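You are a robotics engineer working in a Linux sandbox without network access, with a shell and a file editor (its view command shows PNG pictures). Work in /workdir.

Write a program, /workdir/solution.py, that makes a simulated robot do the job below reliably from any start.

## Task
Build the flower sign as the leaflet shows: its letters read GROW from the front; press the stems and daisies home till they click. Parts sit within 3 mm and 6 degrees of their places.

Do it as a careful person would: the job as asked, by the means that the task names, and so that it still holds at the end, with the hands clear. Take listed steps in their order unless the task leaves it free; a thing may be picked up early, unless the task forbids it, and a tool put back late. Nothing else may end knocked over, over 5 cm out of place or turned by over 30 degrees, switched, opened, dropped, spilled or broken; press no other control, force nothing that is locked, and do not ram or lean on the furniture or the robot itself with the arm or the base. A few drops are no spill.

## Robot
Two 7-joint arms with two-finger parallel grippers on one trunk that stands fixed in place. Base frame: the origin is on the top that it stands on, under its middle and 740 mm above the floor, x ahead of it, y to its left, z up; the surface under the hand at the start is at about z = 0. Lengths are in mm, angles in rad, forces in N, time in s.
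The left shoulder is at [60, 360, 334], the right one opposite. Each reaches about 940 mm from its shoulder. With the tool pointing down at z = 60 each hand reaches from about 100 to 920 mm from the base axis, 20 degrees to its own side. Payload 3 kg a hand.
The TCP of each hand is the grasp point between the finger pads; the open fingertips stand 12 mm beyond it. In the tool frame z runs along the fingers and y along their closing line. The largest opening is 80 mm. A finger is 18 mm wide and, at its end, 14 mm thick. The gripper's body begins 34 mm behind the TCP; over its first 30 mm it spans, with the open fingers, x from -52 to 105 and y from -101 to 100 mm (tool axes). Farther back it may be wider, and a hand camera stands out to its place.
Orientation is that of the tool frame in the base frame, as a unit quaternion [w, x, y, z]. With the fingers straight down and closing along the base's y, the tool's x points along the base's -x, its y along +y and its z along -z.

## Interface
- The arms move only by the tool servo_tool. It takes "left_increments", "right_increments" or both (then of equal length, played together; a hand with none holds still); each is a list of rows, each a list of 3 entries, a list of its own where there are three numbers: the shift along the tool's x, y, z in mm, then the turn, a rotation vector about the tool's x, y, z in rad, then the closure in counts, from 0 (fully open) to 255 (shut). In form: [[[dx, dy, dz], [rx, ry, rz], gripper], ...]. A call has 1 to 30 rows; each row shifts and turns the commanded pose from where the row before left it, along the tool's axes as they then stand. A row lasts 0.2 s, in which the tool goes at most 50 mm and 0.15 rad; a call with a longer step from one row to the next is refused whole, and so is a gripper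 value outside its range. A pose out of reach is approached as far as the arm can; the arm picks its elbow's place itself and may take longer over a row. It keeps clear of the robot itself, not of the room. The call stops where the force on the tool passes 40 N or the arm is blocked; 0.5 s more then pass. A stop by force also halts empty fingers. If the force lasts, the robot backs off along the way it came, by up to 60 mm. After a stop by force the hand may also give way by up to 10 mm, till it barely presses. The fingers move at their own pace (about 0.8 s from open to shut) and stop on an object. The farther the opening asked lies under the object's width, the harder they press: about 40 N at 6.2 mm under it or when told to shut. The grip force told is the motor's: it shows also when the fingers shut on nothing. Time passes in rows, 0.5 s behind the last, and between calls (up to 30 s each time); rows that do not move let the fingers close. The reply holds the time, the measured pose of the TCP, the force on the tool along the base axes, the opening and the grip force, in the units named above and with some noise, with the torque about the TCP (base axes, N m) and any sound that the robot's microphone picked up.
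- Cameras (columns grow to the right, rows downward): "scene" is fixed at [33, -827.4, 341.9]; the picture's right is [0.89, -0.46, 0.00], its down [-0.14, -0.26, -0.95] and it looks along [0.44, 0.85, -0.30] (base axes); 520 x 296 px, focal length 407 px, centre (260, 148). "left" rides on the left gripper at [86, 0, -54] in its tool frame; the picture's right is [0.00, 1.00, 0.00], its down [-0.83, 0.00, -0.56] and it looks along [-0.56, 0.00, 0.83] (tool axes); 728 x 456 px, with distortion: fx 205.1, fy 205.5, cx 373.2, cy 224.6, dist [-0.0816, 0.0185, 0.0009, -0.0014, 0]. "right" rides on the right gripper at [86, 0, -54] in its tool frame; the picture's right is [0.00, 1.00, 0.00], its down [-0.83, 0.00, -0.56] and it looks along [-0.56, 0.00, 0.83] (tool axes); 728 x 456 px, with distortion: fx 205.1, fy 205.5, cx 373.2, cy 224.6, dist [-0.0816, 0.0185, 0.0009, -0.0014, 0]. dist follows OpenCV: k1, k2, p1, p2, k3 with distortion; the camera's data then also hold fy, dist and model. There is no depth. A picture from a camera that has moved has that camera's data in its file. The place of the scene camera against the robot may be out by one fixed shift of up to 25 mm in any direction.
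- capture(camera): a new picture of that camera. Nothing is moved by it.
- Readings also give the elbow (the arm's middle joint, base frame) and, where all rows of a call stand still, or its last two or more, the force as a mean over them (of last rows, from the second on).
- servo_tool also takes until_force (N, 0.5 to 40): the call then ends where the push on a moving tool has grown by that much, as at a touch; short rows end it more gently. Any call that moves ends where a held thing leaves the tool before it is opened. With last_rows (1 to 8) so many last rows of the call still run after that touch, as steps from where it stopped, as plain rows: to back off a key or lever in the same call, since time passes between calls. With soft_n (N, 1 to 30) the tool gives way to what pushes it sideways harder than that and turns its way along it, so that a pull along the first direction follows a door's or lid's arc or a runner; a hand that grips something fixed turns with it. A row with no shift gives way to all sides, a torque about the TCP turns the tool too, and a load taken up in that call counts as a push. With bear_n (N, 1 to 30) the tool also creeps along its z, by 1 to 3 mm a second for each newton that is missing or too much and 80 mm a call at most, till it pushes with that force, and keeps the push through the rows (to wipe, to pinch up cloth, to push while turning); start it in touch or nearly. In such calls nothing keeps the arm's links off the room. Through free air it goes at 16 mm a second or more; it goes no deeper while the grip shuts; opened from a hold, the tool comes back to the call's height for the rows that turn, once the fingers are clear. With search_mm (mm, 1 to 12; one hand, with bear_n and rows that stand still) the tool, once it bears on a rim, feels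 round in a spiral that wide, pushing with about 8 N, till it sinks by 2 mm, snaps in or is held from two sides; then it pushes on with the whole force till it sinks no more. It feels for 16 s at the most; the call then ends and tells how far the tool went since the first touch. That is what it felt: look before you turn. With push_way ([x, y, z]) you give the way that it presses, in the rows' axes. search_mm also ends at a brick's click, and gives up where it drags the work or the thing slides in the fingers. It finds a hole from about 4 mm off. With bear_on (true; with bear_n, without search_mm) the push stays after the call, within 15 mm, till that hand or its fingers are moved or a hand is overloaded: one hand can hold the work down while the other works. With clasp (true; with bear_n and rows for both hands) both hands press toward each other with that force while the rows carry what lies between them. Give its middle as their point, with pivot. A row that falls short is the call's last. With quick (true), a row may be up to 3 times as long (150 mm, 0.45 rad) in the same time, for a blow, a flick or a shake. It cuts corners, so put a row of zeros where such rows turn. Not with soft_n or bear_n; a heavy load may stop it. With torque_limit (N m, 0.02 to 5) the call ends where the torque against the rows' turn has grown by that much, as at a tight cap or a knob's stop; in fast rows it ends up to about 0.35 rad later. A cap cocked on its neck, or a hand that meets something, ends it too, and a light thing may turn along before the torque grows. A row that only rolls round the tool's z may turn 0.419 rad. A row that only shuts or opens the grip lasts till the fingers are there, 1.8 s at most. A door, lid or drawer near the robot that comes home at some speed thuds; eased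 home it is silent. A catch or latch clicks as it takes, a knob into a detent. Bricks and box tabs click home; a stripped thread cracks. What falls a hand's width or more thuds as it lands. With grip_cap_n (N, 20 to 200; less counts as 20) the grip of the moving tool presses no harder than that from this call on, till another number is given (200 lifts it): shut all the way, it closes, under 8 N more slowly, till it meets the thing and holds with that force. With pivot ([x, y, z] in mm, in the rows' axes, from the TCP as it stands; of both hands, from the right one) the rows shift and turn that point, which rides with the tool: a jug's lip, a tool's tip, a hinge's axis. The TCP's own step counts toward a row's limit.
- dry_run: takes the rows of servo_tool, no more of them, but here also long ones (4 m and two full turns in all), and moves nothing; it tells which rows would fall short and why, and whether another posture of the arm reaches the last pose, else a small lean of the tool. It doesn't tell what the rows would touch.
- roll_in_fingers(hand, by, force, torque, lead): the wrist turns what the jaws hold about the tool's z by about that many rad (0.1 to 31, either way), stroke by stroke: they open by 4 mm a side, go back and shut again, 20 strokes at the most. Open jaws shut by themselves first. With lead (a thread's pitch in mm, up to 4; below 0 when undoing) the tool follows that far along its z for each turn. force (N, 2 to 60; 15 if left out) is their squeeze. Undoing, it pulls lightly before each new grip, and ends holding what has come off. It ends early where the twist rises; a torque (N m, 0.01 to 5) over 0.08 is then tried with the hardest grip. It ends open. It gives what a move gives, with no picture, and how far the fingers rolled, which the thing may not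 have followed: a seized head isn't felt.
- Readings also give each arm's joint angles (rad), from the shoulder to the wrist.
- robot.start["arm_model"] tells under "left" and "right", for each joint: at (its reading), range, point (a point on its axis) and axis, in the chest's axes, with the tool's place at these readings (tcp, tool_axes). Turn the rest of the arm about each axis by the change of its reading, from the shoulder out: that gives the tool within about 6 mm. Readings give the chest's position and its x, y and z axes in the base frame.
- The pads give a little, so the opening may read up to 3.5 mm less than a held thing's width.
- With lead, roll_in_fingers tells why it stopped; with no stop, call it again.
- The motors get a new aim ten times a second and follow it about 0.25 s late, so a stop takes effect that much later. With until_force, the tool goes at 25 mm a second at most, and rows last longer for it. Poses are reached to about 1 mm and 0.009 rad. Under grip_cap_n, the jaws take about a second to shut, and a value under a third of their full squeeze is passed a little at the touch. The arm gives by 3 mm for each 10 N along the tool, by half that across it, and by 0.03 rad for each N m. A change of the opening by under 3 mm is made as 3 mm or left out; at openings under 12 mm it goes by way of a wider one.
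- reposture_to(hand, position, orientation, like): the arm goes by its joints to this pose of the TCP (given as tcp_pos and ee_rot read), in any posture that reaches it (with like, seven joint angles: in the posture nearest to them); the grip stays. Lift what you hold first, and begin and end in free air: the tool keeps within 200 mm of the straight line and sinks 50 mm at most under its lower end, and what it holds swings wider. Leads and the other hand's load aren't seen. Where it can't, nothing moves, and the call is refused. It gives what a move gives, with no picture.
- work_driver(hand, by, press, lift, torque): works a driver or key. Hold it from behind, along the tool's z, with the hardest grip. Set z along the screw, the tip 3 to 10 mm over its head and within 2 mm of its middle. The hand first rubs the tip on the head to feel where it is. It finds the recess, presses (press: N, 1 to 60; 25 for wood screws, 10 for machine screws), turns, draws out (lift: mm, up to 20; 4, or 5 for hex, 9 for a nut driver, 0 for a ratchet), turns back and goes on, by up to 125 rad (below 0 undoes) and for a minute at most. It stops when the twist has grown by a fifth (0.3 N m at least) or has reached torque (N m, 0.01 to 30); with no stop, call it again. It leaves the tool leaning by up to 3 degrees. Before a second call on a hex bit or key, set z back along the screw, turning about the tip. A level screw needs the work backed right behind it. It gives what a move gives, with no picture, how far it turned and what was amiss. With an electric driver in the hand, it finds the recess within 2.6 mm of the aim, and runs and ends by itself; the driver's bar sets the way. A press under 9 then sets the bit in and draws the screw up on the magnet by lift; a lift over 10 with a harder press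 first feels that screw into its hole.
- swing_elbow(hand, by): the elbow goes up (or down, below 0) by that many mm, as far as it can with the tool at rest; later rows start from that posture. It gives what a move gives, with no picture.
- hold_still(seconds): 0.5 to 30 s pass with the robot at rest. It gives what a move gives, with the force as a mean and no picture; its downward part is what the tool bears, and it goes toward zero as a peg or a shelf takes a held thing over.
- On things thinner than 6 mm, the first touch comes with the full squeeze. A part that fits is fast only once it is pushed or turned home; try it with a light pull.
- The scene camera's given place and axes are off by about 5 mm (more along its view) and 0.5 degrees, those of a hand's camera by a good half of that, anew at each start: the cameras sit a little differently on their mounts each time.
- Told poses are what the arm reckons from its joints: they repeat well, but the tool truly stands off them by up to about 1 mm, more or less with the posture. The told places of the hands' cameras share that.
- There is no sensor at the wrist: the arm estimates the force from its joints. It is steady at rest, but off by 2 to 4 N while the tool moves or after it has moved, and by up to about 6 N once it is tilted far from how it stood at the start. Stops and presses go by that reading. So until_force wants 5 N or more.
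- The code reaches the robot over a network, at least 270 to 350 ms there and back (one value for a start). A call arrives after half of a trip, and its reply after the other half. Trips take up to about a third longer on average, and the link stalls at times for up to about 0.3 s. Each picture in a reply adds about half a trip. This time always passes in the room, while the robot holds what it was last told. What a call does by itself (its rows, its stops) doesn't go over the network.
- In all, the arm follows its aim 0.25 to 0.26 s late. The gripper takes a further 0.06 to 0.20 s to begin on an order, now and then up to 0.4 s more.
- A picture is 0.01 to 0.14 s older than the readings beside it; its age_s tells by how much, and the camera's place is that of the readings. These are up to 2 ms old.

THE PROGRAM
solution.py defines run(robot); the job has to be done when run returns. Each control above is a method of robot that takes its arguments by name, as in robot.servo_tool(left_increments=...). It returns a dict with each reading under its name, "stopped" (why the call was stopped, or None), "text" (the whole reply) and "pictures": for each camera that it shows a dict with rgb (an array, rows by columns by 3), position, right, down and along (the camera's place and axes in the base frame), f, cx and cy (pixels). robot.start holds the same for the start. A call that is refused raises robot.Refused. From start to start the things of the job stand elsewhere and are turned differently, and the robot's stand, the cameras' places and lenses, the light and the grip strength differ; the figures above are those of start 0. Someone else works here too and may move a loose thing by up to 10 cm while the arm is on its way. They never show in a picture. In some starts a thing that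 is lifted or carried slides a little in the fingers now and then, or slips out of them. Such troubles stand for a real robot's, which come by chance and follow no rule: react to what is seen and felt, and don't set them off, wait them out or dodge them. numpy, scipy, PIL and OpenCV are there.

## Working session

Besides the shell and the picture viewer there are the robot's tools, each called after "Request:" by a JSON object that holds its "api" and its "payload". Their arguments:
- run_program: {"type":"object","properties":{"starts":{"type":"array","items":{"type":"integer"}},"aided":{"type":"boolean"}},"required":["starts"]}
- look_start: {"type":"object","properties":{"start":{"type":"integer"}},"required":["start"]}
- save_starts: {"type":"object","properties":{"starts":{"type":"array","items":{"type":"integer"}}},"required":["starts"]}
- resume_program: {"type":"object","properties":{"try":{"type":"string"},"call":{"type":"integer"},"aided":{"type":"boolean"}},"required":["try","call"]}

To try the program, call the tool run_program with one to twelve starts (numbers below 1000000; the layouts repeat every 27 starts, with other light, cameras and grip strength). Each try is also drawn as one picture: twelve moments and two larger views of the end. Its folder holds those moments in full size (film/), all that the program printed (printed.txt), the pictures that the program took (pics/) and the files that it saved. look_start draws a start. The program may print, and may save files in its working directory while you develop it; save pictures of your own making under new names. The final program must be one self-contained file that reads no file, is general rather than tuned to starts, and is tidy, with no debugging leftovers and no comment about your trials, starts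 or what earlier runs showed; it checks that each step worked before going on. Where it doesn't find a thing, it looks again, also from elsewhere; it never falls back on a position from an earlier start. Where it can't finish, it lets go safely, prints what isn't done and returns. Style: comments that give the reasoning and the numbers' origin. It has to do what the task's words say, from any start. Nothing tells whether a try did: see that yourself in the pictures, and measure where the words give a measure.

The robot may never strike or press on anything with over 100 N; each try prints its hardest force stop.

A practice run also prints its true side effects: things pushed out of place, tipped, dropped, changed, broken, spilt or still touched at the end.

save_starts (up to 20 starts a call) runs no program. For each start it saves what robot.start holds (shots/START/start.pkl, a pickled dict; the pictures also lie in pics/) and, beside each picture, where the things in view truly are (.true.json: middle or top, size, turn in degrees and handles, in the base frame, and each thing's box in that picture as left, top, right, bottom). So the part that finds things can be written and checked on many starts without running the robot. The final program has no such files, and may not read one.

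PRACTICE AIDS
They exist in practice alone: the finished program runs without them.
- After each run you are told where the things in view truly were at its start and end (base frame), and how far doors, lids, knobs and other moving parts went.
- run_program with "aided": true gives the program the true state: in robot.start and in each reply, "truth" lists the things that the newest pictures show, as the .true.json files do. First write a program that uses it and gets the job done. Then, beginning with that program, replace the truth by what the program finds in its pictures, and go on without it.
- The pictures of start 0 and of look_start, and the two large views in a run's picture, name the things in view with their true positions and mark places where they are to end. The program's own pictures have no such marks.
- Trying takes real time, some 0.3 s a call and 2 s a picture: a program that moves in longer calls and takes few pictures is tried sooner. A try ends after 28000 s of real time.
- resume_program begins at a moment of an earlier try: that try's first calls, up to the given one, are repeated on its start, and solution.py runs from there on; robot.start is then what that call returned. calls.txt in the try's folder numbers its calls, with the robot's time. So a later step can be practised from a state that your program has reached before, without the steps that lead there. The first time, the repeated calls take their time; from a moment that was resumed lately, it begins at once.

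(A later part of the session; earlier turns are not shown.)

View /workdir/v/a.png

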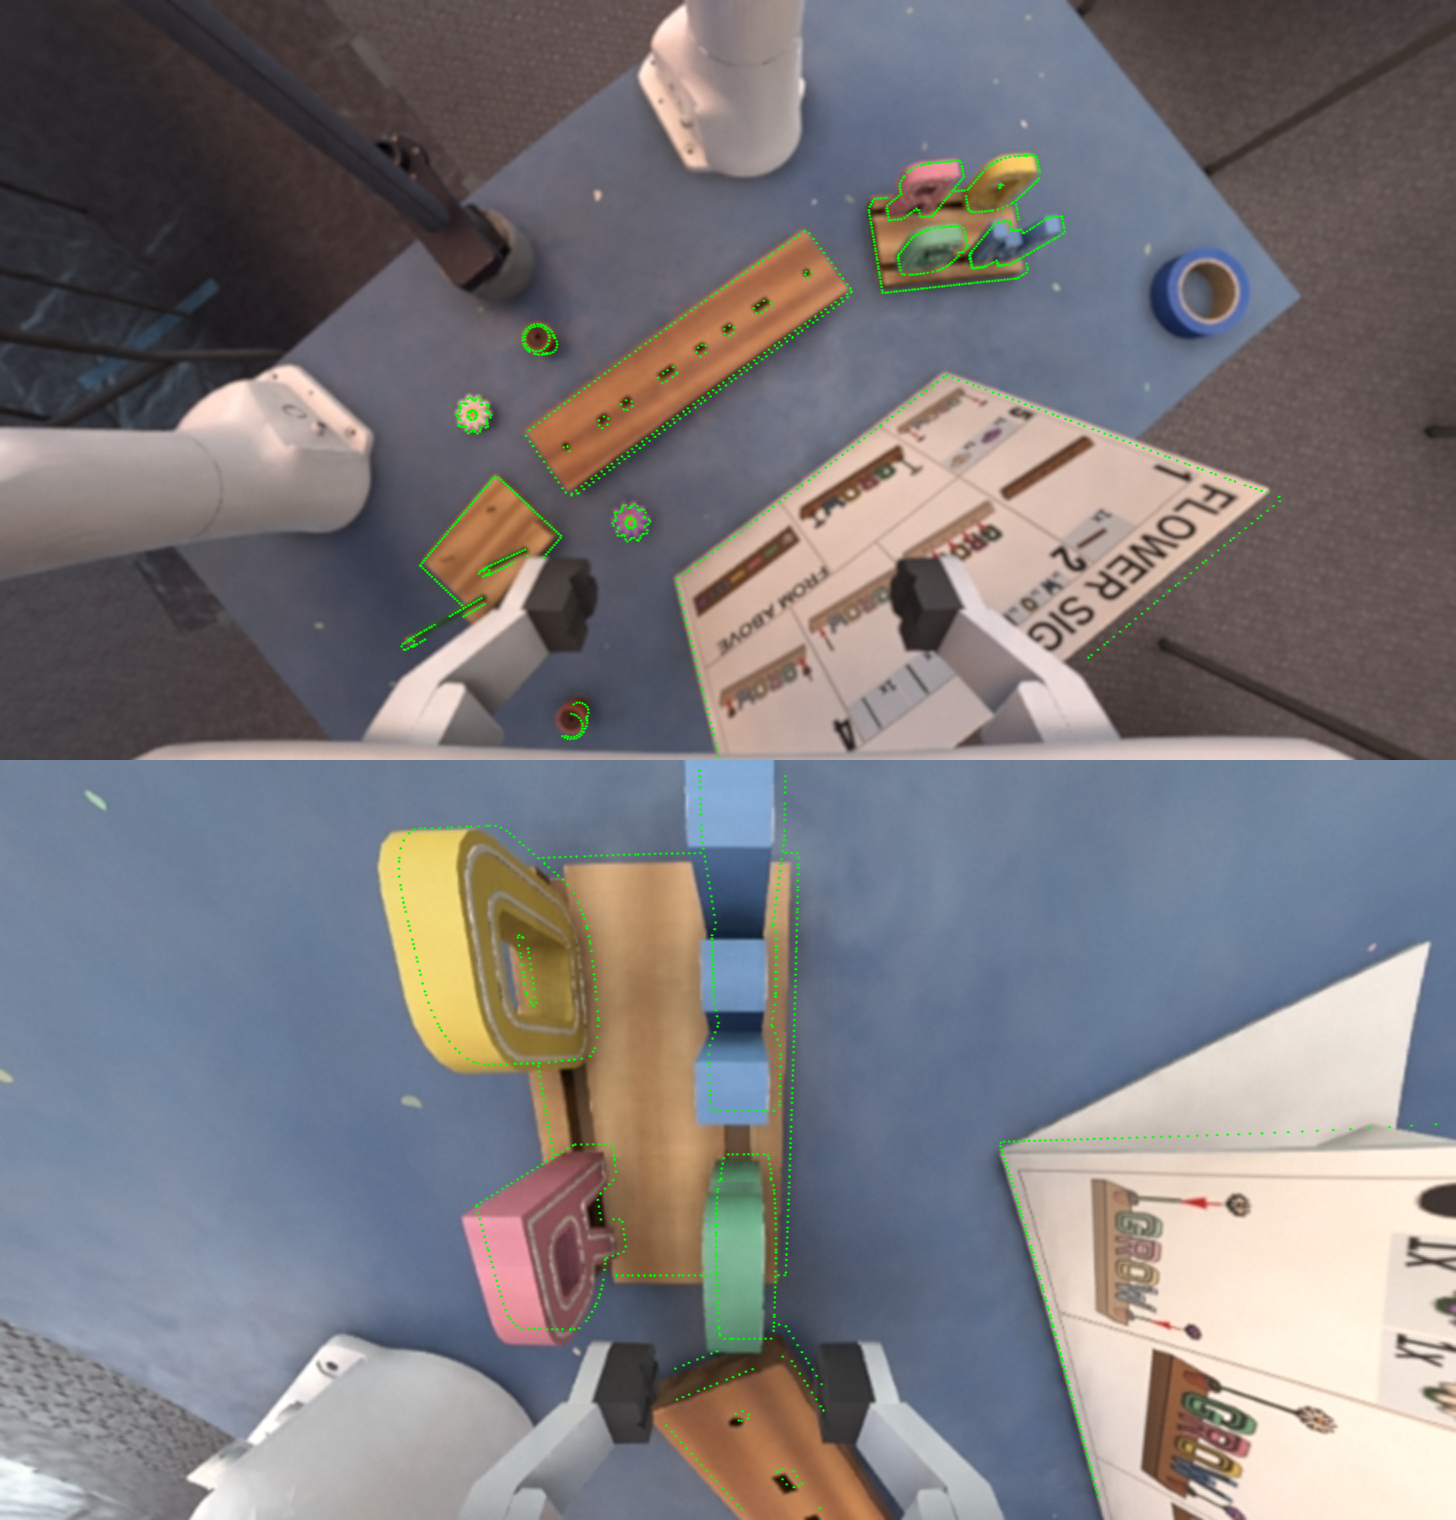

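```bash
cd /workdir; ls; wc -l src/*.py; cat build.sh mk.sh; cat src/10_poses.py src/20_kinematics.py
```

```text
__pycache__
bd.py
build.sh
cal0.pkl
cal0.py
core.py
data.py
devlog.py
e1.py
e2.py
e3.py
e3lib.py
e4.py
e5.py
e6.py
e7.py
e8.py
e9.py
geo.py
guard.pkl
kin.py
lib0.py
mk.sh
mont.py
pics
runs
shots
sl.sh
solution.py
src
start0
t1.py
t_dbg.py
t_guard.py
t_guard2.py
t_guard3.py
t_guard4.py
t_guard5.py
t_ik.py
t_legs.py
t_ov.py
t_plan.py
t_reach.py
t_ref.py
tab.py
tab2.py
truthkit.py
v
   85 src/10_poses.py
   96 src/20_kinematics.py
  117 src/30_room.py
   93 src/35_shapes.py
  137 src/40_kit.py
  114 src/50_reach.py
   77 src/60_arm.py
  103 src/65_view.py
  143 src/80_job.py
  965 total
#!/bin/bash
# usage: build.sh [tail files]
cd /workdir; cat src/[0-9]*.py "$@" > solution.py; python3 -m py_compile solution.py && wc -l solution.py
#!/bin/bash
cd /workdir; cat src/[0-9]*.py > core.py
import itertools
from collections import namedtuple

import cv2
import numpy as np
from scipy.optimize import least_squares
from scipy.sparse.csgraph import dijkstra
from scipy.spatial.transform import Rotation

SIDES = ("left", "right")
OTHER = {"left": "right", "right": "left"}


class Trouble(Exception):
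    """A step did not work; its text says what was seen or felt."""


# --------------------------------------------------------------------------------------------
# Poses are 4 x 4 matrices, in mm and rad.
# --------------------------------------------------------------------------------------------

X, Y, Z = np.eye(3)
DOWN = np.diag([-1.0, 1.0, -1.0, 1.0])  # fingers straight down, closing along y


def shift(x=0.0, y=0.0, z=0.0):
    pose = np.eye(4)
    pose[:3, 3] = x, y, z
    return pose


def turn(vector):
    pose = np.eye(4)
    pose[:3, :3] = cv2.Rodrigues(np.asarray(vector, float))[0]
    return pose


def spins(count):
    return np.array([turn(2 * np.pi * i / count * Z) for i in range(count)])


def inv(pose):
    return np.linalg.inv(pose)


def apply(pose, points):
    return np.asarray(points, float) @ pose[:3, :3].T + pose[:3, 3]


def turn_vector(pose):
    return Rotation.from_matrix(pose[..., :3, :3]).as_rotvec()


def heading(pose):
    return np.arctan2(pose[1, 0], pose[0, 0])


def on_table(x, y, yaw, z=0.0):
    return shift(x, y, z) @ turn(yaw * Z)


def norm(vectors):
    return np.sqrt(np.sum(np.square(vectors), axis=-1))


def unit(vectors):
    return vectors / np.maximum(norm(vectors), 1e-9)[..., None]


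def dot(a, b):
    return np.sum(a * b, axis=-1)


def between(a, b, part):
    """The pose that far along the straight way from a to b."""
    pose = a @ turn(part * turn_vector(inv(a) @ b))
    pose[:3, 3] = a[:3, 3] + part * (b[:3, 3] - a[:3, 3])
    return pose


def apart(a, b):
    """Distance and angle between two poses."""
    return norm(a[:3, 3] - b[:3, 3]), norm(turn_vector(inv(a) @ b))


# --------------------------------------------------------------------------------------------
# Kinematics. The joint axes in robot.start["arm_model"] are those of a Franka arm; these are its
# link lengths as modified Denavit-Hartenberg rows (a, d, sine of the twist).
# --------------------------------------------------------------------------------------------

LINKS = [(0, 334, 0), (0, 0, -1), (0, 316, 1), (82.5, 0, 1), (-82.5, 384, -1), (0, 0, 1), (88, 0, 1)]
TOOL = shift(z=207) @ np.diag([-1.0, -1.0, 1.0, 1.0])
FOOT = {"left": shift(60, 360), "right": shift(60, -360)}
# Link angle = reading * SIGN + ZERO.
SIGN = {"left": np.array([-1.0, 1, -1, -1, -1, -1, -1]), "right": np.array([1.0, 1, 1, -1, 1, -1, 1])}
ZERO = np.array([0, 0, 0, 0, 0, np.pi, 0])
LOWEST = np.array([-2.862, -1.728, -2.862, 0.105, -2.862, -0.576, -3.648])
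HIGHEST = np.array([2.862, 1.728, 2.862, 3.037, 2.862, 3.124, 2.077])
ROLLS = np.linspace(LOWEST[6] + 0.1, HIGHEST[6] - 0.1, 64)  # the spare freedom, in 5 degree steps


def link_frames(side, postures):
    """For each posture the frames of the foot, of the seven links and of the tool."""
    angles = np.atleast_2d(postures) * SIGN[side] + ZERO
    frames = np.empty((len(angles), 9, 4, 4))
    frames[:, 0] = FOOT[side]
    for i, (a, d, twist) in enumerate(LINKS):
        joint = np.tile(np.eye(4), (len(angles), 1, 1))
        joint[:, 0, 0] = joint[:, 1, 1] = np.cos(angles[:, i])
        joint[:, 1, 0] = np.sin(angles[:, i])
        joint[:, 0, 1] = -joint[:, 1, 0]
        flat = 1 - abs(twist)
        link = np.array([[1, 0, 0, a], [0, flat, -twist, -twist * d], [0, twist, flat, flat * d], [0, 0, 0, 1]])
        frames[:, i + 1] = frames[:, i] @ link @ joint
    frames[:, 8] = frames[:, 7] @ TOOL
    return frames


def tool_pose(side, posture):
    return link_frames(side, posture)[0, 8]


def joint_room(postures):
    return np.minimum(postures - LOWEST, HIGHEST - postures)


def postures_for(side, poses):
    """All postures that reach the tool poses, and for each the number of its pose.

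    With the last joint given, the wrist's middle is known; its distance from the shoulder gives
    the elbow's angle, and the wrist and the shoulder then have two solutions each.
    """
    flange = inv(FOOT[side] @ shift(z=LINKS[0][1])) @ np.asarray(poses) @ inv(TOOL)
    number = np.repeat(np.arange(len(flange)), len(ROLLS))
    t7 = np.tile(ROLLS * SIGN[side][6], len(flange))[:, None]
    x7, y7, z7, origin = np.moveaxis(flange[number, :3], 2, 0)
    x6, y6 = np.cos(t7) * x7 - np.sin(t7) * y7, -z7
    wrist = origin - 88 * x6
    upper, fore = np.hypot(316, 82.5), np.hypot(384, 82.5)
    found = []
    with np.errstate(invalid="ignore", divide="ignore"):
        t4 = -np.arccos((dot(wrist, wrist) - upper ** 2 - fore ** 2) / (2 * upper * fore))[:, None]
        t4 -= np.arctan(82.5 / 316) + np.arctan(82.5 / 384)
        across = 316 * np.sin(t4) + 82.5 * np.cos(t4) - 82.5  # the wrist in the elbow's axes
        along = 316 * np.cos(t4) - 82.5 * np.sin(t4) + 384
        u, v = dot(wrist, x6)[:, None], dot(wrist, y6)[:, None]
        for wrist_way, shoulder_way in itertools.product((1, -1), repeat=2):
            t6 = np.arctan2(u, v) + wrist_way * np.arccos(along / np.hypot(u, v))
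            x5, z5 = np.cos(t6) * x6 - np.sin(t6) * y6, np.sin(t6) * x6 + np.cos(t6) * y6
            x4 = (wrist - along * z5) / across
            t5 = np.arctan2(-dot(x5, np.cross(x4, z5)), dot(x5, x4))
            x3, z3 = np.cos(t4) * x4 - np.sin(t4) * z5, np.sin(t4) * x4 + np.cos(t4) * z5
            t2 = shoulder_way * np.arccos(z3[:, 2])
            t1 = np.arctan2(shoulder_way * z3[:, 1], shoulder_way * z3[:, 0])
            z2 = np.stack([-np.sin(t1), np.cos(t1), 0 * t1], axis=1)
            t3 = np.arctan2(dot(x3, z2), dot(x3, np.cross(z2, z3)))
            found.append(np.column_stack([t1, t2, t3, t4, t5, t6, t7]))
        postures = ((np.concatenate(found) - ZERO) * SIGN[side] - LOWEST) % (2 * np.pi) + LOWEST
        good = np.all(joint_room(postures) > 0, axis=1)
    return postures[good], np.tile(number, 4)[good]


def follow(side, postures, poses):
    """Where the joints go when each tool is led to a nearby pose with the least joint motion.

    Returns the postures and whether each got there.
    """
    postures = np.array(postures)
    for _ in range(6):
        frames = link_frames(side, postures)
        tool = frames[:, 8]
        # 200 mm a radian makes turns and shifts count about alike.
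        miss = np.hstack([(poses[..., :3, 3] - tool[:, :3, 3]) / 200,
                          turn_vector(poses[..., :3, :3] @ tool[:, :3, :3].transpose(0, 2, 1))])
        axes = frames[:, 1:8, :3, 2] * SIGN[side][:, None]
        rates = np.concatenate([np.cross(axes, tool[:, None, :3, 3] - frames[:, 1:8, :3, 3]) / 200, axes], axis=2)
        pull = np.linalg.solve(rates.transpose(0, 2, 1) @ rates + 1e-3 * np.eye(6), miss[..., None])
        postures += np.clip((rates @ pull)[..., 0], -0.3, 0.3)
    return postures, norm(miss) < 2e-3
```

```bash
cd /workdir; cat src/30_room.py src/35_shapes.py
```

```text
# --------------------------------------------------------------------------------------------
# Clearances. A box is a pose whose axes are as long as its half sides; a ball is (x, y, z, r).
# --------------------------------------------------------------------------------------------

FAR = 40.0  # gaps wider than this are not told apart


def boxes(*spans):
    """Boxes from their spans (x0, x1, y0, y1, z0, z1)."""
    spans = np.reshape(np.array(spans, float), (-1, 3, 2))
    return np.reshape([shift(*s.mean(axis=1)) @ np.diag([*(s[:, 1] - s[:, 0]) / 2, 1]) for s in spans], (-1, 4, 4))


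def column(radius, height, count=4):
    """So many boxes that together make an upright prism with twice as many sides."""
    side = radius * np.tan(np.pi / 2 / count)
    return spins(2 * count)[:count] @ boxes((-radius, radius, -side, side, 0, height))


def ball_gaps(balls, solids):
    """Gaps (..., box, ball) between balls (..., ball, 4) and boxes (..., box, 4, 4)."""
    halves = norm(np.swapaxes(solids[..., :3, :3], -1, -2))[..., None, :]
    local = (balls[..., None, :, :3] - solids[..., None, :3, 3]) @ (solids[..., :3, :3] / halves)
    return norm(np.maximum(np.abs(local) - halves, 0)) - balls[..., None, :, 3]


def box_gaps(moving, fixed):
    """For each set of boxes in moving the least gap to the fixed ones, by separating axes."""
    hulls = np.concatenate([moving[..., :3, 3], norm(norm(moving[..., :3, :3]))[..., None]], axis=-1)
    case, j, i = np.nonzero(ball_gaps(hulls, fixed) < FAR)
    a, b = moving[case, i, :3], fixed[j, :3]
    edges = np.concatenate([a[..., :3], b[..., :3]], axis=2)
    ways = unit(edges.transpose(0, 2, 1))
    axes = unit(np.concatenate([ways, np.cross(ways[:, :3, None], ways[:, None, 3:]).reshape(-1, 9, 3)], axis=1))
    gaps = np.abs(axes @ (a - b)[..., 3:])[..., 0] - np.abs(axes @ edges).sum(axis=2)
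    least = np.full(len(moving), FAR)
    np.minimum.at(least, case, np.where(norm(axes) > 0.5, gaps, -np.inf).max(axis=1))
    return least


# The gripper in its tool frame, measured from the other hand's pictures: the body in two steps,
# the small box opposite the camera, the camera and its stalk.
PALM = boxes((-22, 22, -101, 101, -50, -34), (-30, 30, -101, 101, -110, -50), (-52, -28, -16, 16, -82, -46),
             (75, 111, -20, 20, -83, -48), (30, 75, -15, 15, -100, -72))
# Balls that cover the right arm's links, each in its link's frame: (link, x, y, z, r).
LIMBS = np.array([
    (0, 0, 0, 60, 75), (0, -60, 0, 60, 70), (0, 0, 0, 10, 78),
    (1, 0, -80, 0, 55), (1, 0, -30, 0, 60), (1, 0, 0, -60, 57), (1, 0, 0, -120, 57), (1, 0, 0, -170, 57),
    (2, 0, 0, 30, 60), (2, 0, 0, 80, 55), (2, 0, -60, 20, 57), (2, 0, -120, 0, 57), (2, 0, -170, 0, 57),
    (3, 0, 0, -60, 50), (3, 0, 0, -100, 57), (3, 82, 60, 0, 52), (3, 82, 20, 0, 55),
    (4, 0, 0, 20, 55), (4, 0, 0, 60, 52), (4, -82, 95, 0, 57), (4, -82, 60, 0, 55),
    (5, 0, 55, 0, 55), (5, 0, 75, 0, 50), (5, 0, 0, -220, 57), (5, 0, 50, -180, 50), (5, 0, 80, -140, 30),
    (5, 0, 88, -95, 30), (5, 0, 95, -50, 30),
    (6, 0, 0, 10, 48), (6, 88, 30, 0, 48), (6, 88, -10, 0, 48),
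    (7, 0, 0, 70, 44), (7, 0, -40, 70, 25), (7, 0, -70, 70, 22)], float)
LINK = LIMBS[:, 0].astype(int)
# The left arm is the mirror image: that flips z in links 2, 4 and 6, and y in the others.
MIRROR = {"right": 1.0, "left": np.where(np.isin(LINK, (2, 4, 6))[:, None], [1, 1, -1], [1, -1, 1])}
FEET = np.concatenate([FOOT[side] @ boxes((-160, 20, -100, 100, 0, 40), (-130, 0, -75, 75, 40, 125)) for side in SIDES])
# The robot keeps its hands out of a drum round each foot; dry runs show how large it is.
GUARDS = np.concatenate([FOOT[side] @ column(96, 144, 8) for side in SIDES])
# What never moves: the table, and the mast between the arms with its foot, its plate and its
# pole, which leans back by 0.225 rad.
FIXED = np.concatenate([boxes((-1500, 1500, -1500, 1500, -100, 0), (-125, 73, -26, 26, 92, 107)), column(48, 92),
                        shift(-3, 0, 107) @ turn(-0.225 * Y) @ column(16, 800)])

# Least gaps asked for, in mm. The robot guards itself with a few mm, so the first is a bit more.
SELF_GAP, ARM_GAP, TRAVEL_GAP, WORK_GAP = 9.0, 15.0, 16.0, 1.5


def hand_boxes(opening):
    """The gripper at an opening. A finger is 14 mm thick at its end and 26 mm at its root."""
    y = opening / 2
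    fingers = boxes((-10, 10, y, y + 16, -5, 12), (-10, 10, y, y + 26, -34, -5),
                    (-10, 10, -y - 16, -y, -5, 12), (-10, 10, -y - 26, -y, -34, -5))
    return np.concatenate([PALM, fingers])


def limb_balls(side, frames):
    frames = frames[:, LINK]
    middles = (frames[..., :3, :3] @ (LIMBS[:, 1:4] * MIRROR[side])[..., None])[..., 0] + frames[..., :3, 3]
    return np.concatenate([middles, np.broadcast_to(LIMBS[:, 4:], (len(frames), len(LIMBS), 1))], axis=2)


def gaps_between(balls, others):
    return norm(balls[..., :, None, :3] - others[..., None, :, :3]) - balls[..., :, None, 3] - others[..., None, :, 3]


class Room:
    """What one arm has to keep clear of: the things on the table and the rest of the robot."""

    def __init__(self, side, things, other_posture, other_hand):
        self.side = side
        self.things = np.concatenate([FIXED, *things])
        frames = link_frames(OTHER[side], other_posture)
        self.balls = limb_balls(OTHER[side], frames)[0]
        self.solids = frames[0, 8] @ other_hand

    def hand_gap(self, poses, hand):
        """The gap from the hand's boxes to the things, at each tool pose."""
        return box_gaps(np.asarray(poses)[:, None] @ hand, self.things)

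    def arm_slack(self, postures, hand):
        """By how much each posture keeps more than the least gaps, that of hand to things aside."""
        frames = link_frames(self.side, postures)
        balls, hand = limb_balls(self.side, frames), frames[:, 8, None] @ hand
        moving = balls[:, LINK >= 2]
        robot = [gaps_between(balls[:, LINK <= 2], balls[:, LINK >= 5]), gaps_between(moving, self.balls),
                 ball_gaps(balls[:, LINK <= 5], hand), ball_gaps(self.balls, hand), ball_gaps(moving, self.solids)]
        own = np.min([gaps.min(axis=(1, 2)) for gaps in robot] + [box_gaps(hand, np.concatenate([self.solids, GUARDS]))], axis=0)
        return np.minimum(own - SELF_GAP, ball_gaps(moving, self.things).min(axis=(1, 2)) - ARM_GAP)

    def travel_slack(self, postures, hand, extra=0.0):
        poses = link_frames(self.side, postures)[:, 8]
        return np.minimum(self.arm_slack(postures, hand), self.hand_gap(poses, hand) - TRAVEL_GAP - extra)


# --------------------------------------------------------------------------------------------
# Shapes, for comparing with pictures. A loft is a row of rings of points, closed at both ends,
# with a label for the first end, for each span between rings and for the last end. A label is a
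# colour's name; a word after it tells apart faces of one colour whose border can be seen.
# --------------------------------------------------------------------------------------------

def loft(rings, *labels):
    return np.array(rings, float), list(labels) if len(labels) > 1 else list(labels) * (len(rings) + 1)


def moved(pose, body):
    return apply(pose, body[0]), body[1]


def lathe(profile, *labels, sides=32):
    """A round body from points (r, z)."""
    return loft([(spins(sides) @ [r, 0, z, 1])[:, :3] for r, z in profile], *labels)


def block(x0, x1, y0, y1, z0, z1, *labels):
    return loft([[(x0, y0, z), (x1, y0, z), (x1, y1, z), (x0, y1, z)] for z in (z0, z1)], *labels)


def stroke(sections, colour):
    """A letter's stroke from its sections, each an outer and an inner point (x, z, x, z)."""
    y = LETTER_DEPTH / 2
    return loft([[(a, -y, b), (a, y, b), (c, y, d), (c, -y, d)] for a, b, c, d in sections], colour)


def bend(x, z, first, last):
    """Sections round a corner, from and to so many degrees: 20 mm outer radius, 16 mm of stroke."""
    return [(x + 20 * np.cos(a), z + 20 * np.sin(a), x + 4 * np.cos(a), z + 4 * np.sin(a))
            for a in np.radians(np.linspace(first, last, 7))]


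class Shape:
    """Triangles, points along the edges that may show as lines, and probes spread over the skin."""

    def __init__(self, *lofts):
        corners, faces, labels = [], [], []
        for rings, names in lofts:
            number = len(corners) + np.arange(rings[..., 0].size).reshape(rings.shape[:2])
            beside = np.roll(number, -1, axis=1)
            spans = [np.column_stack([np.full(len(number[0]) - 2, number[0, 0]), number[0, 2:], number[0, 1:-1]])]
            spans += [np.concatenate([np.column_stack([a, b, d]), np.column_stack([a, d, c])])
                      for a, b, c, d in zip(number, beside, number[1:], beside[1:])]
            spans += [(spans[0] + number[-1, 0] - number[0, 0])[:, ::-1]]
            corners += list(rings.reshape(-1, 3))
            inside_out = np.linalg.det(np.array(corners)[np.concatenate(spans)]).sum() < 0
            for span, name in zip(spans, names):
                faces += list(span[:, ::-1] if inside_out else span)
                labels += [name] * len(span)
        corners, faces = np.array(corners), np.array(faces)
        self.triangles = corners[faces]
        names, self.labels = np.unique(labels, return_inverse=True)
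        self.colours = [name.split()[0] for name in names]
        areas = np.cross(self.triangles[:, 1] - self.triangles[:, 0], self.triangles[:, 2] - self.triangles[:, 0]) / 2
        self.normals = unit(areas)
        self.middle = (corners.min(axis=0) + corners.max(axis=0)) / 2
        self.radius = norm(corners - self.middle).max()

        sides = np.sort(np.stack([faces, np.roll(faces, 1, axis=1)], axis=2).reshape(-1, 2), axis=1)
        order = np.lexsort(sides.T)
        ends, pairs = corners[sides[order[::2]]], order.reshape(-1, 2) // 3
        bent = (dot(*self.normals[pairs.T]) < 0.999) | np.not_equal(*self.labels[pairs.T])
        ends, pairs = ends[bent], pairs[bent]
        counts = np.ceil(norm(ends[:, 1] - ends[:, 0]) / max(1.0, self.radius / 100) + 1e-6).astype(int)
        self.line_faces = np.repeat(pairs, counts, axis=0)
        self.line_steps = np.repeat((ends[:, 1] - ends[:, 0]) / counts[:, None], counts, axis=0)
        along = np.concatenate([np.arange(count) + 0.5 for count in counts])[:, None]
        self.line_points = np.repeat(ends[:, 0], counts, axis=0) + along * self.line_steps

        share = np.cumsum(norm(areas))
        self.probe_faces = np.searchsorted(share, (np.arange(120) + 0.5) / 120 * share[-1])
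        mix = np.random.default_rng(0).dirichlet(np.ones(3), 120)
        self.probes = (mix[:, None] @ self.triangles[self.probe_faces])[:, 0]

    def first_hits(self, eye, rays):
        """For each unit ray from the eye the label that it meets first (-1: none) and how far off."""
        facing = np.nonzero(dot(self.normals, eye - self.triangles[:, 0]) > 0)[0]
        spokes = (self.triangles[facing] - eye).astype(np.float32)
        walls = np.cross(spokes, np.roll(spokes, 1, axis=1))
        rays = rays.astype(np.float32)
        inside = (rays @ walls[:, 0].T >= 0) & (rays @ walls[:, 1].T >= 0) & (rays @ walls[:, 2].T >= 0)
        ray, face = np.nonzero(inside)
        normals = self.normals[facing[face]]
        far = dot(spokes[face, 0], normals) / np.minimum(dot(rays[ray], normals), -1e-9)
        order = np.argsort(-far)  # so that the nearest is written last
        labels, ranges = np.full(len(rays), -1), np.full(len(rays), np.inf)
        labels[ray[order]], ranges[ray[order]] = self.labels[facing[face[order]]], far[order]
        return labels, ranges
```

```bash
cd /workdir; cat src/40_kit.py src/50_reach.py
```

```text
# --------------------------------------------------------------------------------------------
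# The kit, measured from calibrated pictures. Every frame has z up and its origin at the bottom
# middle (of a letter's body, not its tenons). On plinth and letters x runs the way GROW reads.
# --------------------------------------------------------------------------------------------

PLINTH_TOP = 28.0
STEM_FOOT = 13.0  # height of the floor of a stem's hole
STEM_RADIUS, TIP_RADIUS, TIP_LENGTH = 4.0, 3.0, 8.0
TENON = 11.0
LETTER_HEIGHT, LETTER_DEPTH = 75.0, 18.0
POT_HEIGHT = 28.0

# A grasp: the tool's pose in the part's frame, the part's width there, and how awkward it is.
Grasp = namedtuple("Grasp", "pose width cost")


def grasps_at(point, width, leans, cost=0.0, spin=0.0):
    """Grasps from above that close along y and lean by so many degrees, the camera's side up."""
    return [Grasp(shift(*point) @ turn(spin * Z) @ turn(np.radians(lean) * Y) @ DOWN, width, cost) for lean in leans]


class Thing:
    """Something on the table, with the boxes that hold it and its pose once that is known."""

    def __init__(self, name, solids, shape):
        self.name, self.solids, self.shape = name, solids, shape
        self.pose = None


class Part(Thing):
    """A thing to fit. Its seat is its place in the plinth's frame; spins leave it looking the same."""

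    def __init__(self, name, kind, solids, shape, seat, grasps, spin_count, entry):
        super().__init__(name, solids, shape)
        self.kind, self.seat, self.grasps, self.spins = kind, seat, grasps, spins(spin_count)
        self.entry = entry  # how far over its seat the part first meets what it goes into or onto
        self.fitted = False


# For each letter: its middle on the plinth, its half width, its colour, its tenons' middles and
# half length, its strokes, and the points (x, z, cost) where the pads can lie on both its faces.
RING = bend(9, 55, 0, 90) + bend(-9, 55, 90, 180) + bend(-9, 20, 180, 270) + bend(9, 20, 270, 360)
LETTERS = {
    "G": (-108.0, 29.0, "green", [0], 10, [[(29, 51, 13, 51)] + RING + [(29, 42, 13, 42)], [(0, 27, 0, 42), (14, 27, 14, 42)]],
          [(0, 66, 0)]),
    "R": (-40.5, 27.5, "pink", [-19.5, 19.5], 6,
          [[(-27.5, 0, -12, 0), (-27.5, 75, -12, 75)], [(27.5, 0, 10, 0), (15, 31, -3, 31)],
           [(-13, 75, -13, 59)] + bend(7.5, 55, 90, 0) + bend(7.5, 47, 0, -90) + [(-13, 27, -13, 43)]], [(0, 66, 0)]),
    "O": (28.0, 29.0, "yellow", [0], 10, [RING + RING[:1]], [(0, 66, 0)]),
    "W": (103.0, 37.5, "blue", [-17, 17], 6,
          [np.array(sections) * [way, 1, way, 1] for way in (1, -1)
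           for sections in ([(25, 0, 9, 0), (37.5, 75, 22, 75)], [(25, 0, 9, 0), (8.5, 52, -8.5, 52)])],
          [(0, 46, 0), (28, 64, 0.5), (-28, 64, 0.5)])}


def letter(name):
    x, half_width, colour, tenons, half_tenon, strokes, holds = LETTERS[name]
    symmetric = name in "OW"
    grasps = []
    for spin in [0] if symmetric else [0, np.pi]:
        for gx, gz, cost in holds:
            grasps += grasps_at((gx, 0, gz), LETTER_DEPTH, (0, 12, -12, 24, -24, 35, -35, 45, 55), cost, spin)
        if half_width < 30:  # by its upright sides, which lets the hand lean the other way
            grasps += grasps_at((0, 0, 50), 2 * half_width, (0, 15, -15, 30, -30, 45), 0.8, spin + np.pi / 2)
    shape = Shape(*[stroke(sections, colour) for sections in strokes],
                  *[block(t - half_tenon, t + half_tenon, -4.5, 4.5, -TENON, 0, "wood") for t in tenons])
    solids = boxes((-half_width, half_width, -9, 9, -TENON, LETTER_HEIGHT))
    return Part(name, "letter", solids, shape, shift(x, 0, PLINTH_TOP), grasps, 2 if symmetric else 1, TENON)


def stem(name, x, length):
    # 20 mm under the top the pads are on the green part, and the palm is 14 mm over the tip.
    grasps = grasps_at((0, 0, length - 20), 2 * STEM_RADIUS, range(-30, 61, 15))
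    neck = length - TIP_LENGTH
    shape = Shape(lathe([(STEM_RADIUS, 0), (STEM_RADIUS, neck), (TIP_RADIUS, neck), (TIP_RADIUS, length)],
                        "leaf", "leaf", "leaf", "wood", "wood", sides=16))
    part = Part(name, "stem", boxes((-4, 4, -4, 4, 0, length)), shape, shift(x, 0, STEM_FOOT), grasps, 24,
                PLINTH_TOP - STEM_FOOT)
    part.length = length
    return part


def pot(name, on):
    grasps = grasps_at((0, 0, 25), 35.0, (-15, 0, 15, 30)) + grasps_at((4.2, 0, 28.2), 35.0, (45,))
    shape = Shape(lathe([(11.5, 0), (15.3, 19), (17.2, 19), (17.5, POT_HEIGHT), (15, POT_HEIGHT), (5, POT_HEIGHT)],
                        "clay", "clay", "clay", "clay", "clay", "dark", "dark"))
    return Part(name, "pot", boxes((-17, 17, -17, 17, 0, POT_HEIGHT)), shape, shift(on.seat[0, 3], 0, PLINTH_TOP), grasps,
                24, STEM_FOOT + on.length - PLINTH_TOP)


def daisy(colour, on):
    grasps = grasps_at((0, 0, 15), 46.0, (0,)) + grasps_at((0, 0, 17), 46.0, (-15, 15, 30, 45))
    petal = lathe([(1.5, 4), (3.8, 10), (4.8, 15), (4.2, 19.5), (0.8, 23)], colour, sides=8)
    petal = moved(shift(z=11) @ np.diag([1, 1, 0.35, 1]) @ turn(np.pi / 2 * Y), petal)
    shape = Shape(lathe([(5.5, 0), (7, 10)], "leaf", sides=12), lathe([(6, 13.5), (5, 15.5), (2.5, 17)], "amber", sides=16),
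                  *[moved(spin, petal) for spin in spins(10)])
    return Part(colour + " daisy", "daisy", boxes((-22, 22, -22, 22, 0, 17)), shape,
                on.seat @ shift(z=on.length - TIP_LENGTH), grasps, 20, TIP_LENGTH)


def plinth():
    top = PLINTH_TOP
    slots = [block(x + t - half - 0.5, x + t + half + 0.5, -4.85, 4.85, top, top + 0.02, "dark")
             for x, _, _, tenons, half, _, _ in LETTERS.values() for t in tenons]
    holes = [moved(shift(x), lathe([(4.3, top), (4.3, top + 0.02)], "dark", sides=16)) for x in (-175, 175)]
    span = (-205, 205, -45, 45, 0, top)
    return Thing("plinth", boxes(span), Shape(block(*span, "wood side", "wood side", "wood"), *slots, *holes))


def wooden(name, *spans):
    return Thing(name, boxes(*spans), Shape(*[block(*span, "wood") for span in spans]))


def leaflet():
    """Its board rises at 60 degrees to 265 mm; its stand is 40 mm deep behind that."""
    board = shift(y=-97) @ turn(np.radians(60) * X)
    solids = np.concatenate([board @ boxes((-210, 210, 0, 306, -30, 0)), boxes((-210, 210, 56, 97, 0, 265))])
    return Thing("leaflet", solids, Shape(moved(board, block(-210, 210, 0, 306, -2, 0, "paper"))))


class Kit:
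    def __init__(self):
        self.plinth, self.leaflet = plinth(), leaflet()
        self.letter_holder = wooden("letter holder", (-90, 90, -55, 55, 0, 21))
        self.flower_holder = wooden("flower holder", (-75, 75, -55, 25, 0, 8), (-75, 75, 25, 55, 0, 28),
                                    (-44.5, -39.5, -30.5, -25.5, 8, 28), (39.5, 44.5, -30.5, -25.5, 8, 28))
        self.letters = [letter(name) for name in LETTERS]
        self.stems = [stem("long stem", -175.0, 133.0), stem("short stem", 175.0, 98.0)]
        self.pots = [pot("pot for the long stem", self.stems[0]), pot("pot for the short stem", self.stems[1])]
        self.daisies = [daisy("white", self.stems[0]), daisy("purple", self.stems[1])]
        self.parts = self.letters + self.stems + self.pots + self.daisies  # in the leaflet's order
        self.things = [self.plinth, self.letter_holder, self.flower_holder, self.leaflet] + self.parts

    def solids(self, but=()):
        return [thing.pose @ thing.solids for thing in self.things if thing.pose is not None and thing not in but]


# --------------------------------------------------------------------------------------------
# Choosing postures and the ways between them.
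# --------------------------------------------------------------------------------------------

JOINT_MARGIN = 0.05  # rad kept from a joint's end
# A station: the tool's pose at the work, and the free pose and posture from which it goes there.
Station = namedtuple("Station", "cost choice work hover posture")


def posture_cost(side, postures):
    """Low for joints well inside their ranges and an elbow that is up."""
    cramped = np.maximum(0, 1 - joint_room(postures) / 0.45) ** 2
    elbow = link_frames(side, postures)[:, 4, 2, 3]
    # With the wrist bent past straight the joints run fast, and getting there takes long.
    bent_back = np.clip((0.25 - postures[:, 5]) / 0.25, 0, 1)
    return cramped.sum(axis=1) + np.maximum(0, 600 - elbow) / 400 + 0.4 * bent_back


def best_station(room, works, hovers, costs, hand, load, now):
    """The best of several straight ways from a hover pose to a work pose, or None.

    The hand's gaps to the things are the caller's business. Postures are tried in the order of
    their cost, a few at a time, as checking one takes far longer than finding it.
    """
    if not len(works):
        return None
    postures, choice = postures_for(room.side, works)
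    cost = costs[choice] + posture_cost(room.side, postures) + 0.04 * norm(postures - now)
    order = np.argsort(cost)
    order = order[joint_room(postures[order]).min(axis=1) > JOINT_MARGIN]
    best = None
    for batch in np.split(order, [n for n in (12, 48, 150, 400, 800, 1600) if n < len(order)]):
        if not len(batch) or best is not None and cost[batch[0]] > best.cost - 0.1:
            break
        slack = room.arm_slack(postures[batch], hand)
        batch, slack = batch[slack > 0], slack[slack > 0]
        way, cramp = postures[batch], 0 * slack
        for part in (0.5, 1.0):
            if not len(batch):
                break
            way, arrived = follow(room.side, way, (1 - part) * works[choice[batch]] + part * hovers[choice[batch]])
            slack = np.minimum(slack, room.arm_slack(way, np.concatenate([hand, load])))
            cramp = np.maximum(cramp, posture_cost(room.side, way) - posture_cost(room.side, postures[batch]))
            keep = arrived & (slack > 0) & (joint_room(way).min(axis=1) > JOINT_MARGIN)
            batch, way, slack, cramp = batch[keep], way[keep], slack[keep], cramp[keep]
        if len(batch):
            total = cost[batch] + cramp + np.maximum(0, 1 - slack / 20)
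            i = np.argmin(total)
            if best is None or total[i] < best.cost:
                k = choice[batch[i]]
                best = Station(total[i], k, works[k], hovers[k], way[i])
    return best


SWEEP = np.array([750, 750, 550, 550, 280, 330, 130.0])  # about how many mm the hand goes for a radian of each joint


def joint_line(a, b):
    return np.linspace(a, b, int(norm((b - a) * SWEEP) / 16) + 2)


def joint_way(room, start, goal, hand):
    """Postures, joined by straight lines in the joints, that lead clear of everything; or None.

    The shortest way through a cloud of postures is checked leg by leg, and blocked legs are
    struck out until a way is left. Ends that are a little tight themselves are put up with.
    """
    ends = np.array([start, goal])
    floor = min(0.0, room.travel_slack(ends, hand).min() - 1)

    def is_clear(postures):
        # Away from its ends the hand gives things a wider berth: they are known less well there.
        extra = np.minimum(0.15 * norm((postures[:, None] - ends) * SWEEP).min(axis=1), 20)
        return room.travel_slack(postures, hand, extra) > floor

    tools = link_frames(room.side, ends)[:, 8]
    nodes = np.concatenate([ends] + [follow(room.side, ends, shift(z=up) @ tools)[0] for up in (70, 160)])
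    random, checked = np.random.default_rng(0), {}
    for spread in (0.0, 0.35, 0.6, 1.0):
        if spread:
            cloud = start + random.random((80, 1)) * (goal - start) + spread * random.normal(size=(80, 7))
            nodes = np.concatenate([nodes, np.clip(cloud, LOWEST + 0.1, HIGHEST - 0.1)])
        usable = is_clear(nodes) & (joint_room(nodes).min(axis=1) > 0)
        usable[:2] = True
        lengths = (norm((nodes[:, None] - nodes) * SWEEP) + 150) * np.outer(usable, usable)  # 0: no leg
        for _ in range(60):
            for leg, clear in checked.items():
                lengths[leg] *= clear
            came_from = dijkstra(lengths, indices=1, return_predecessors=True)[1]
            if came_from[0] < 0:
                break
            way = [0]
            while way[-1] != 1:
                way.append(came_from[way[-1]])
            for i, j in zip(way, way[1:]):
                if (i, j) not in checked:
                    line = joint_line(nodes[i], nodes[j])
                    checked[i, j] = checked[j, i] = is_clear(line[::5]).all() and is_clear(line).all()
                if not checked[i, j]:
                    break
            else:
                return nodes[way]
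    return None


def short_legs(side, a, b):
    """Splits a leg till the tool stays well within what reposture_to allows (200 mm aside, 50 down)."""
    track = link_frames(side, np.linspace(a, b, 15))[:, 8][:, :3, 3]
    aside = norm(track - np.linspace(track[0], track[-1], 15)).max()
    if aside < 150 and track[:, 2].min() > min(track[0, 2], track[-1, 2]) - 35:
        return [b]
    return short_legs(side, a, (a + b) / 2) + short_legs(side, (a + b) / 2, b)
```

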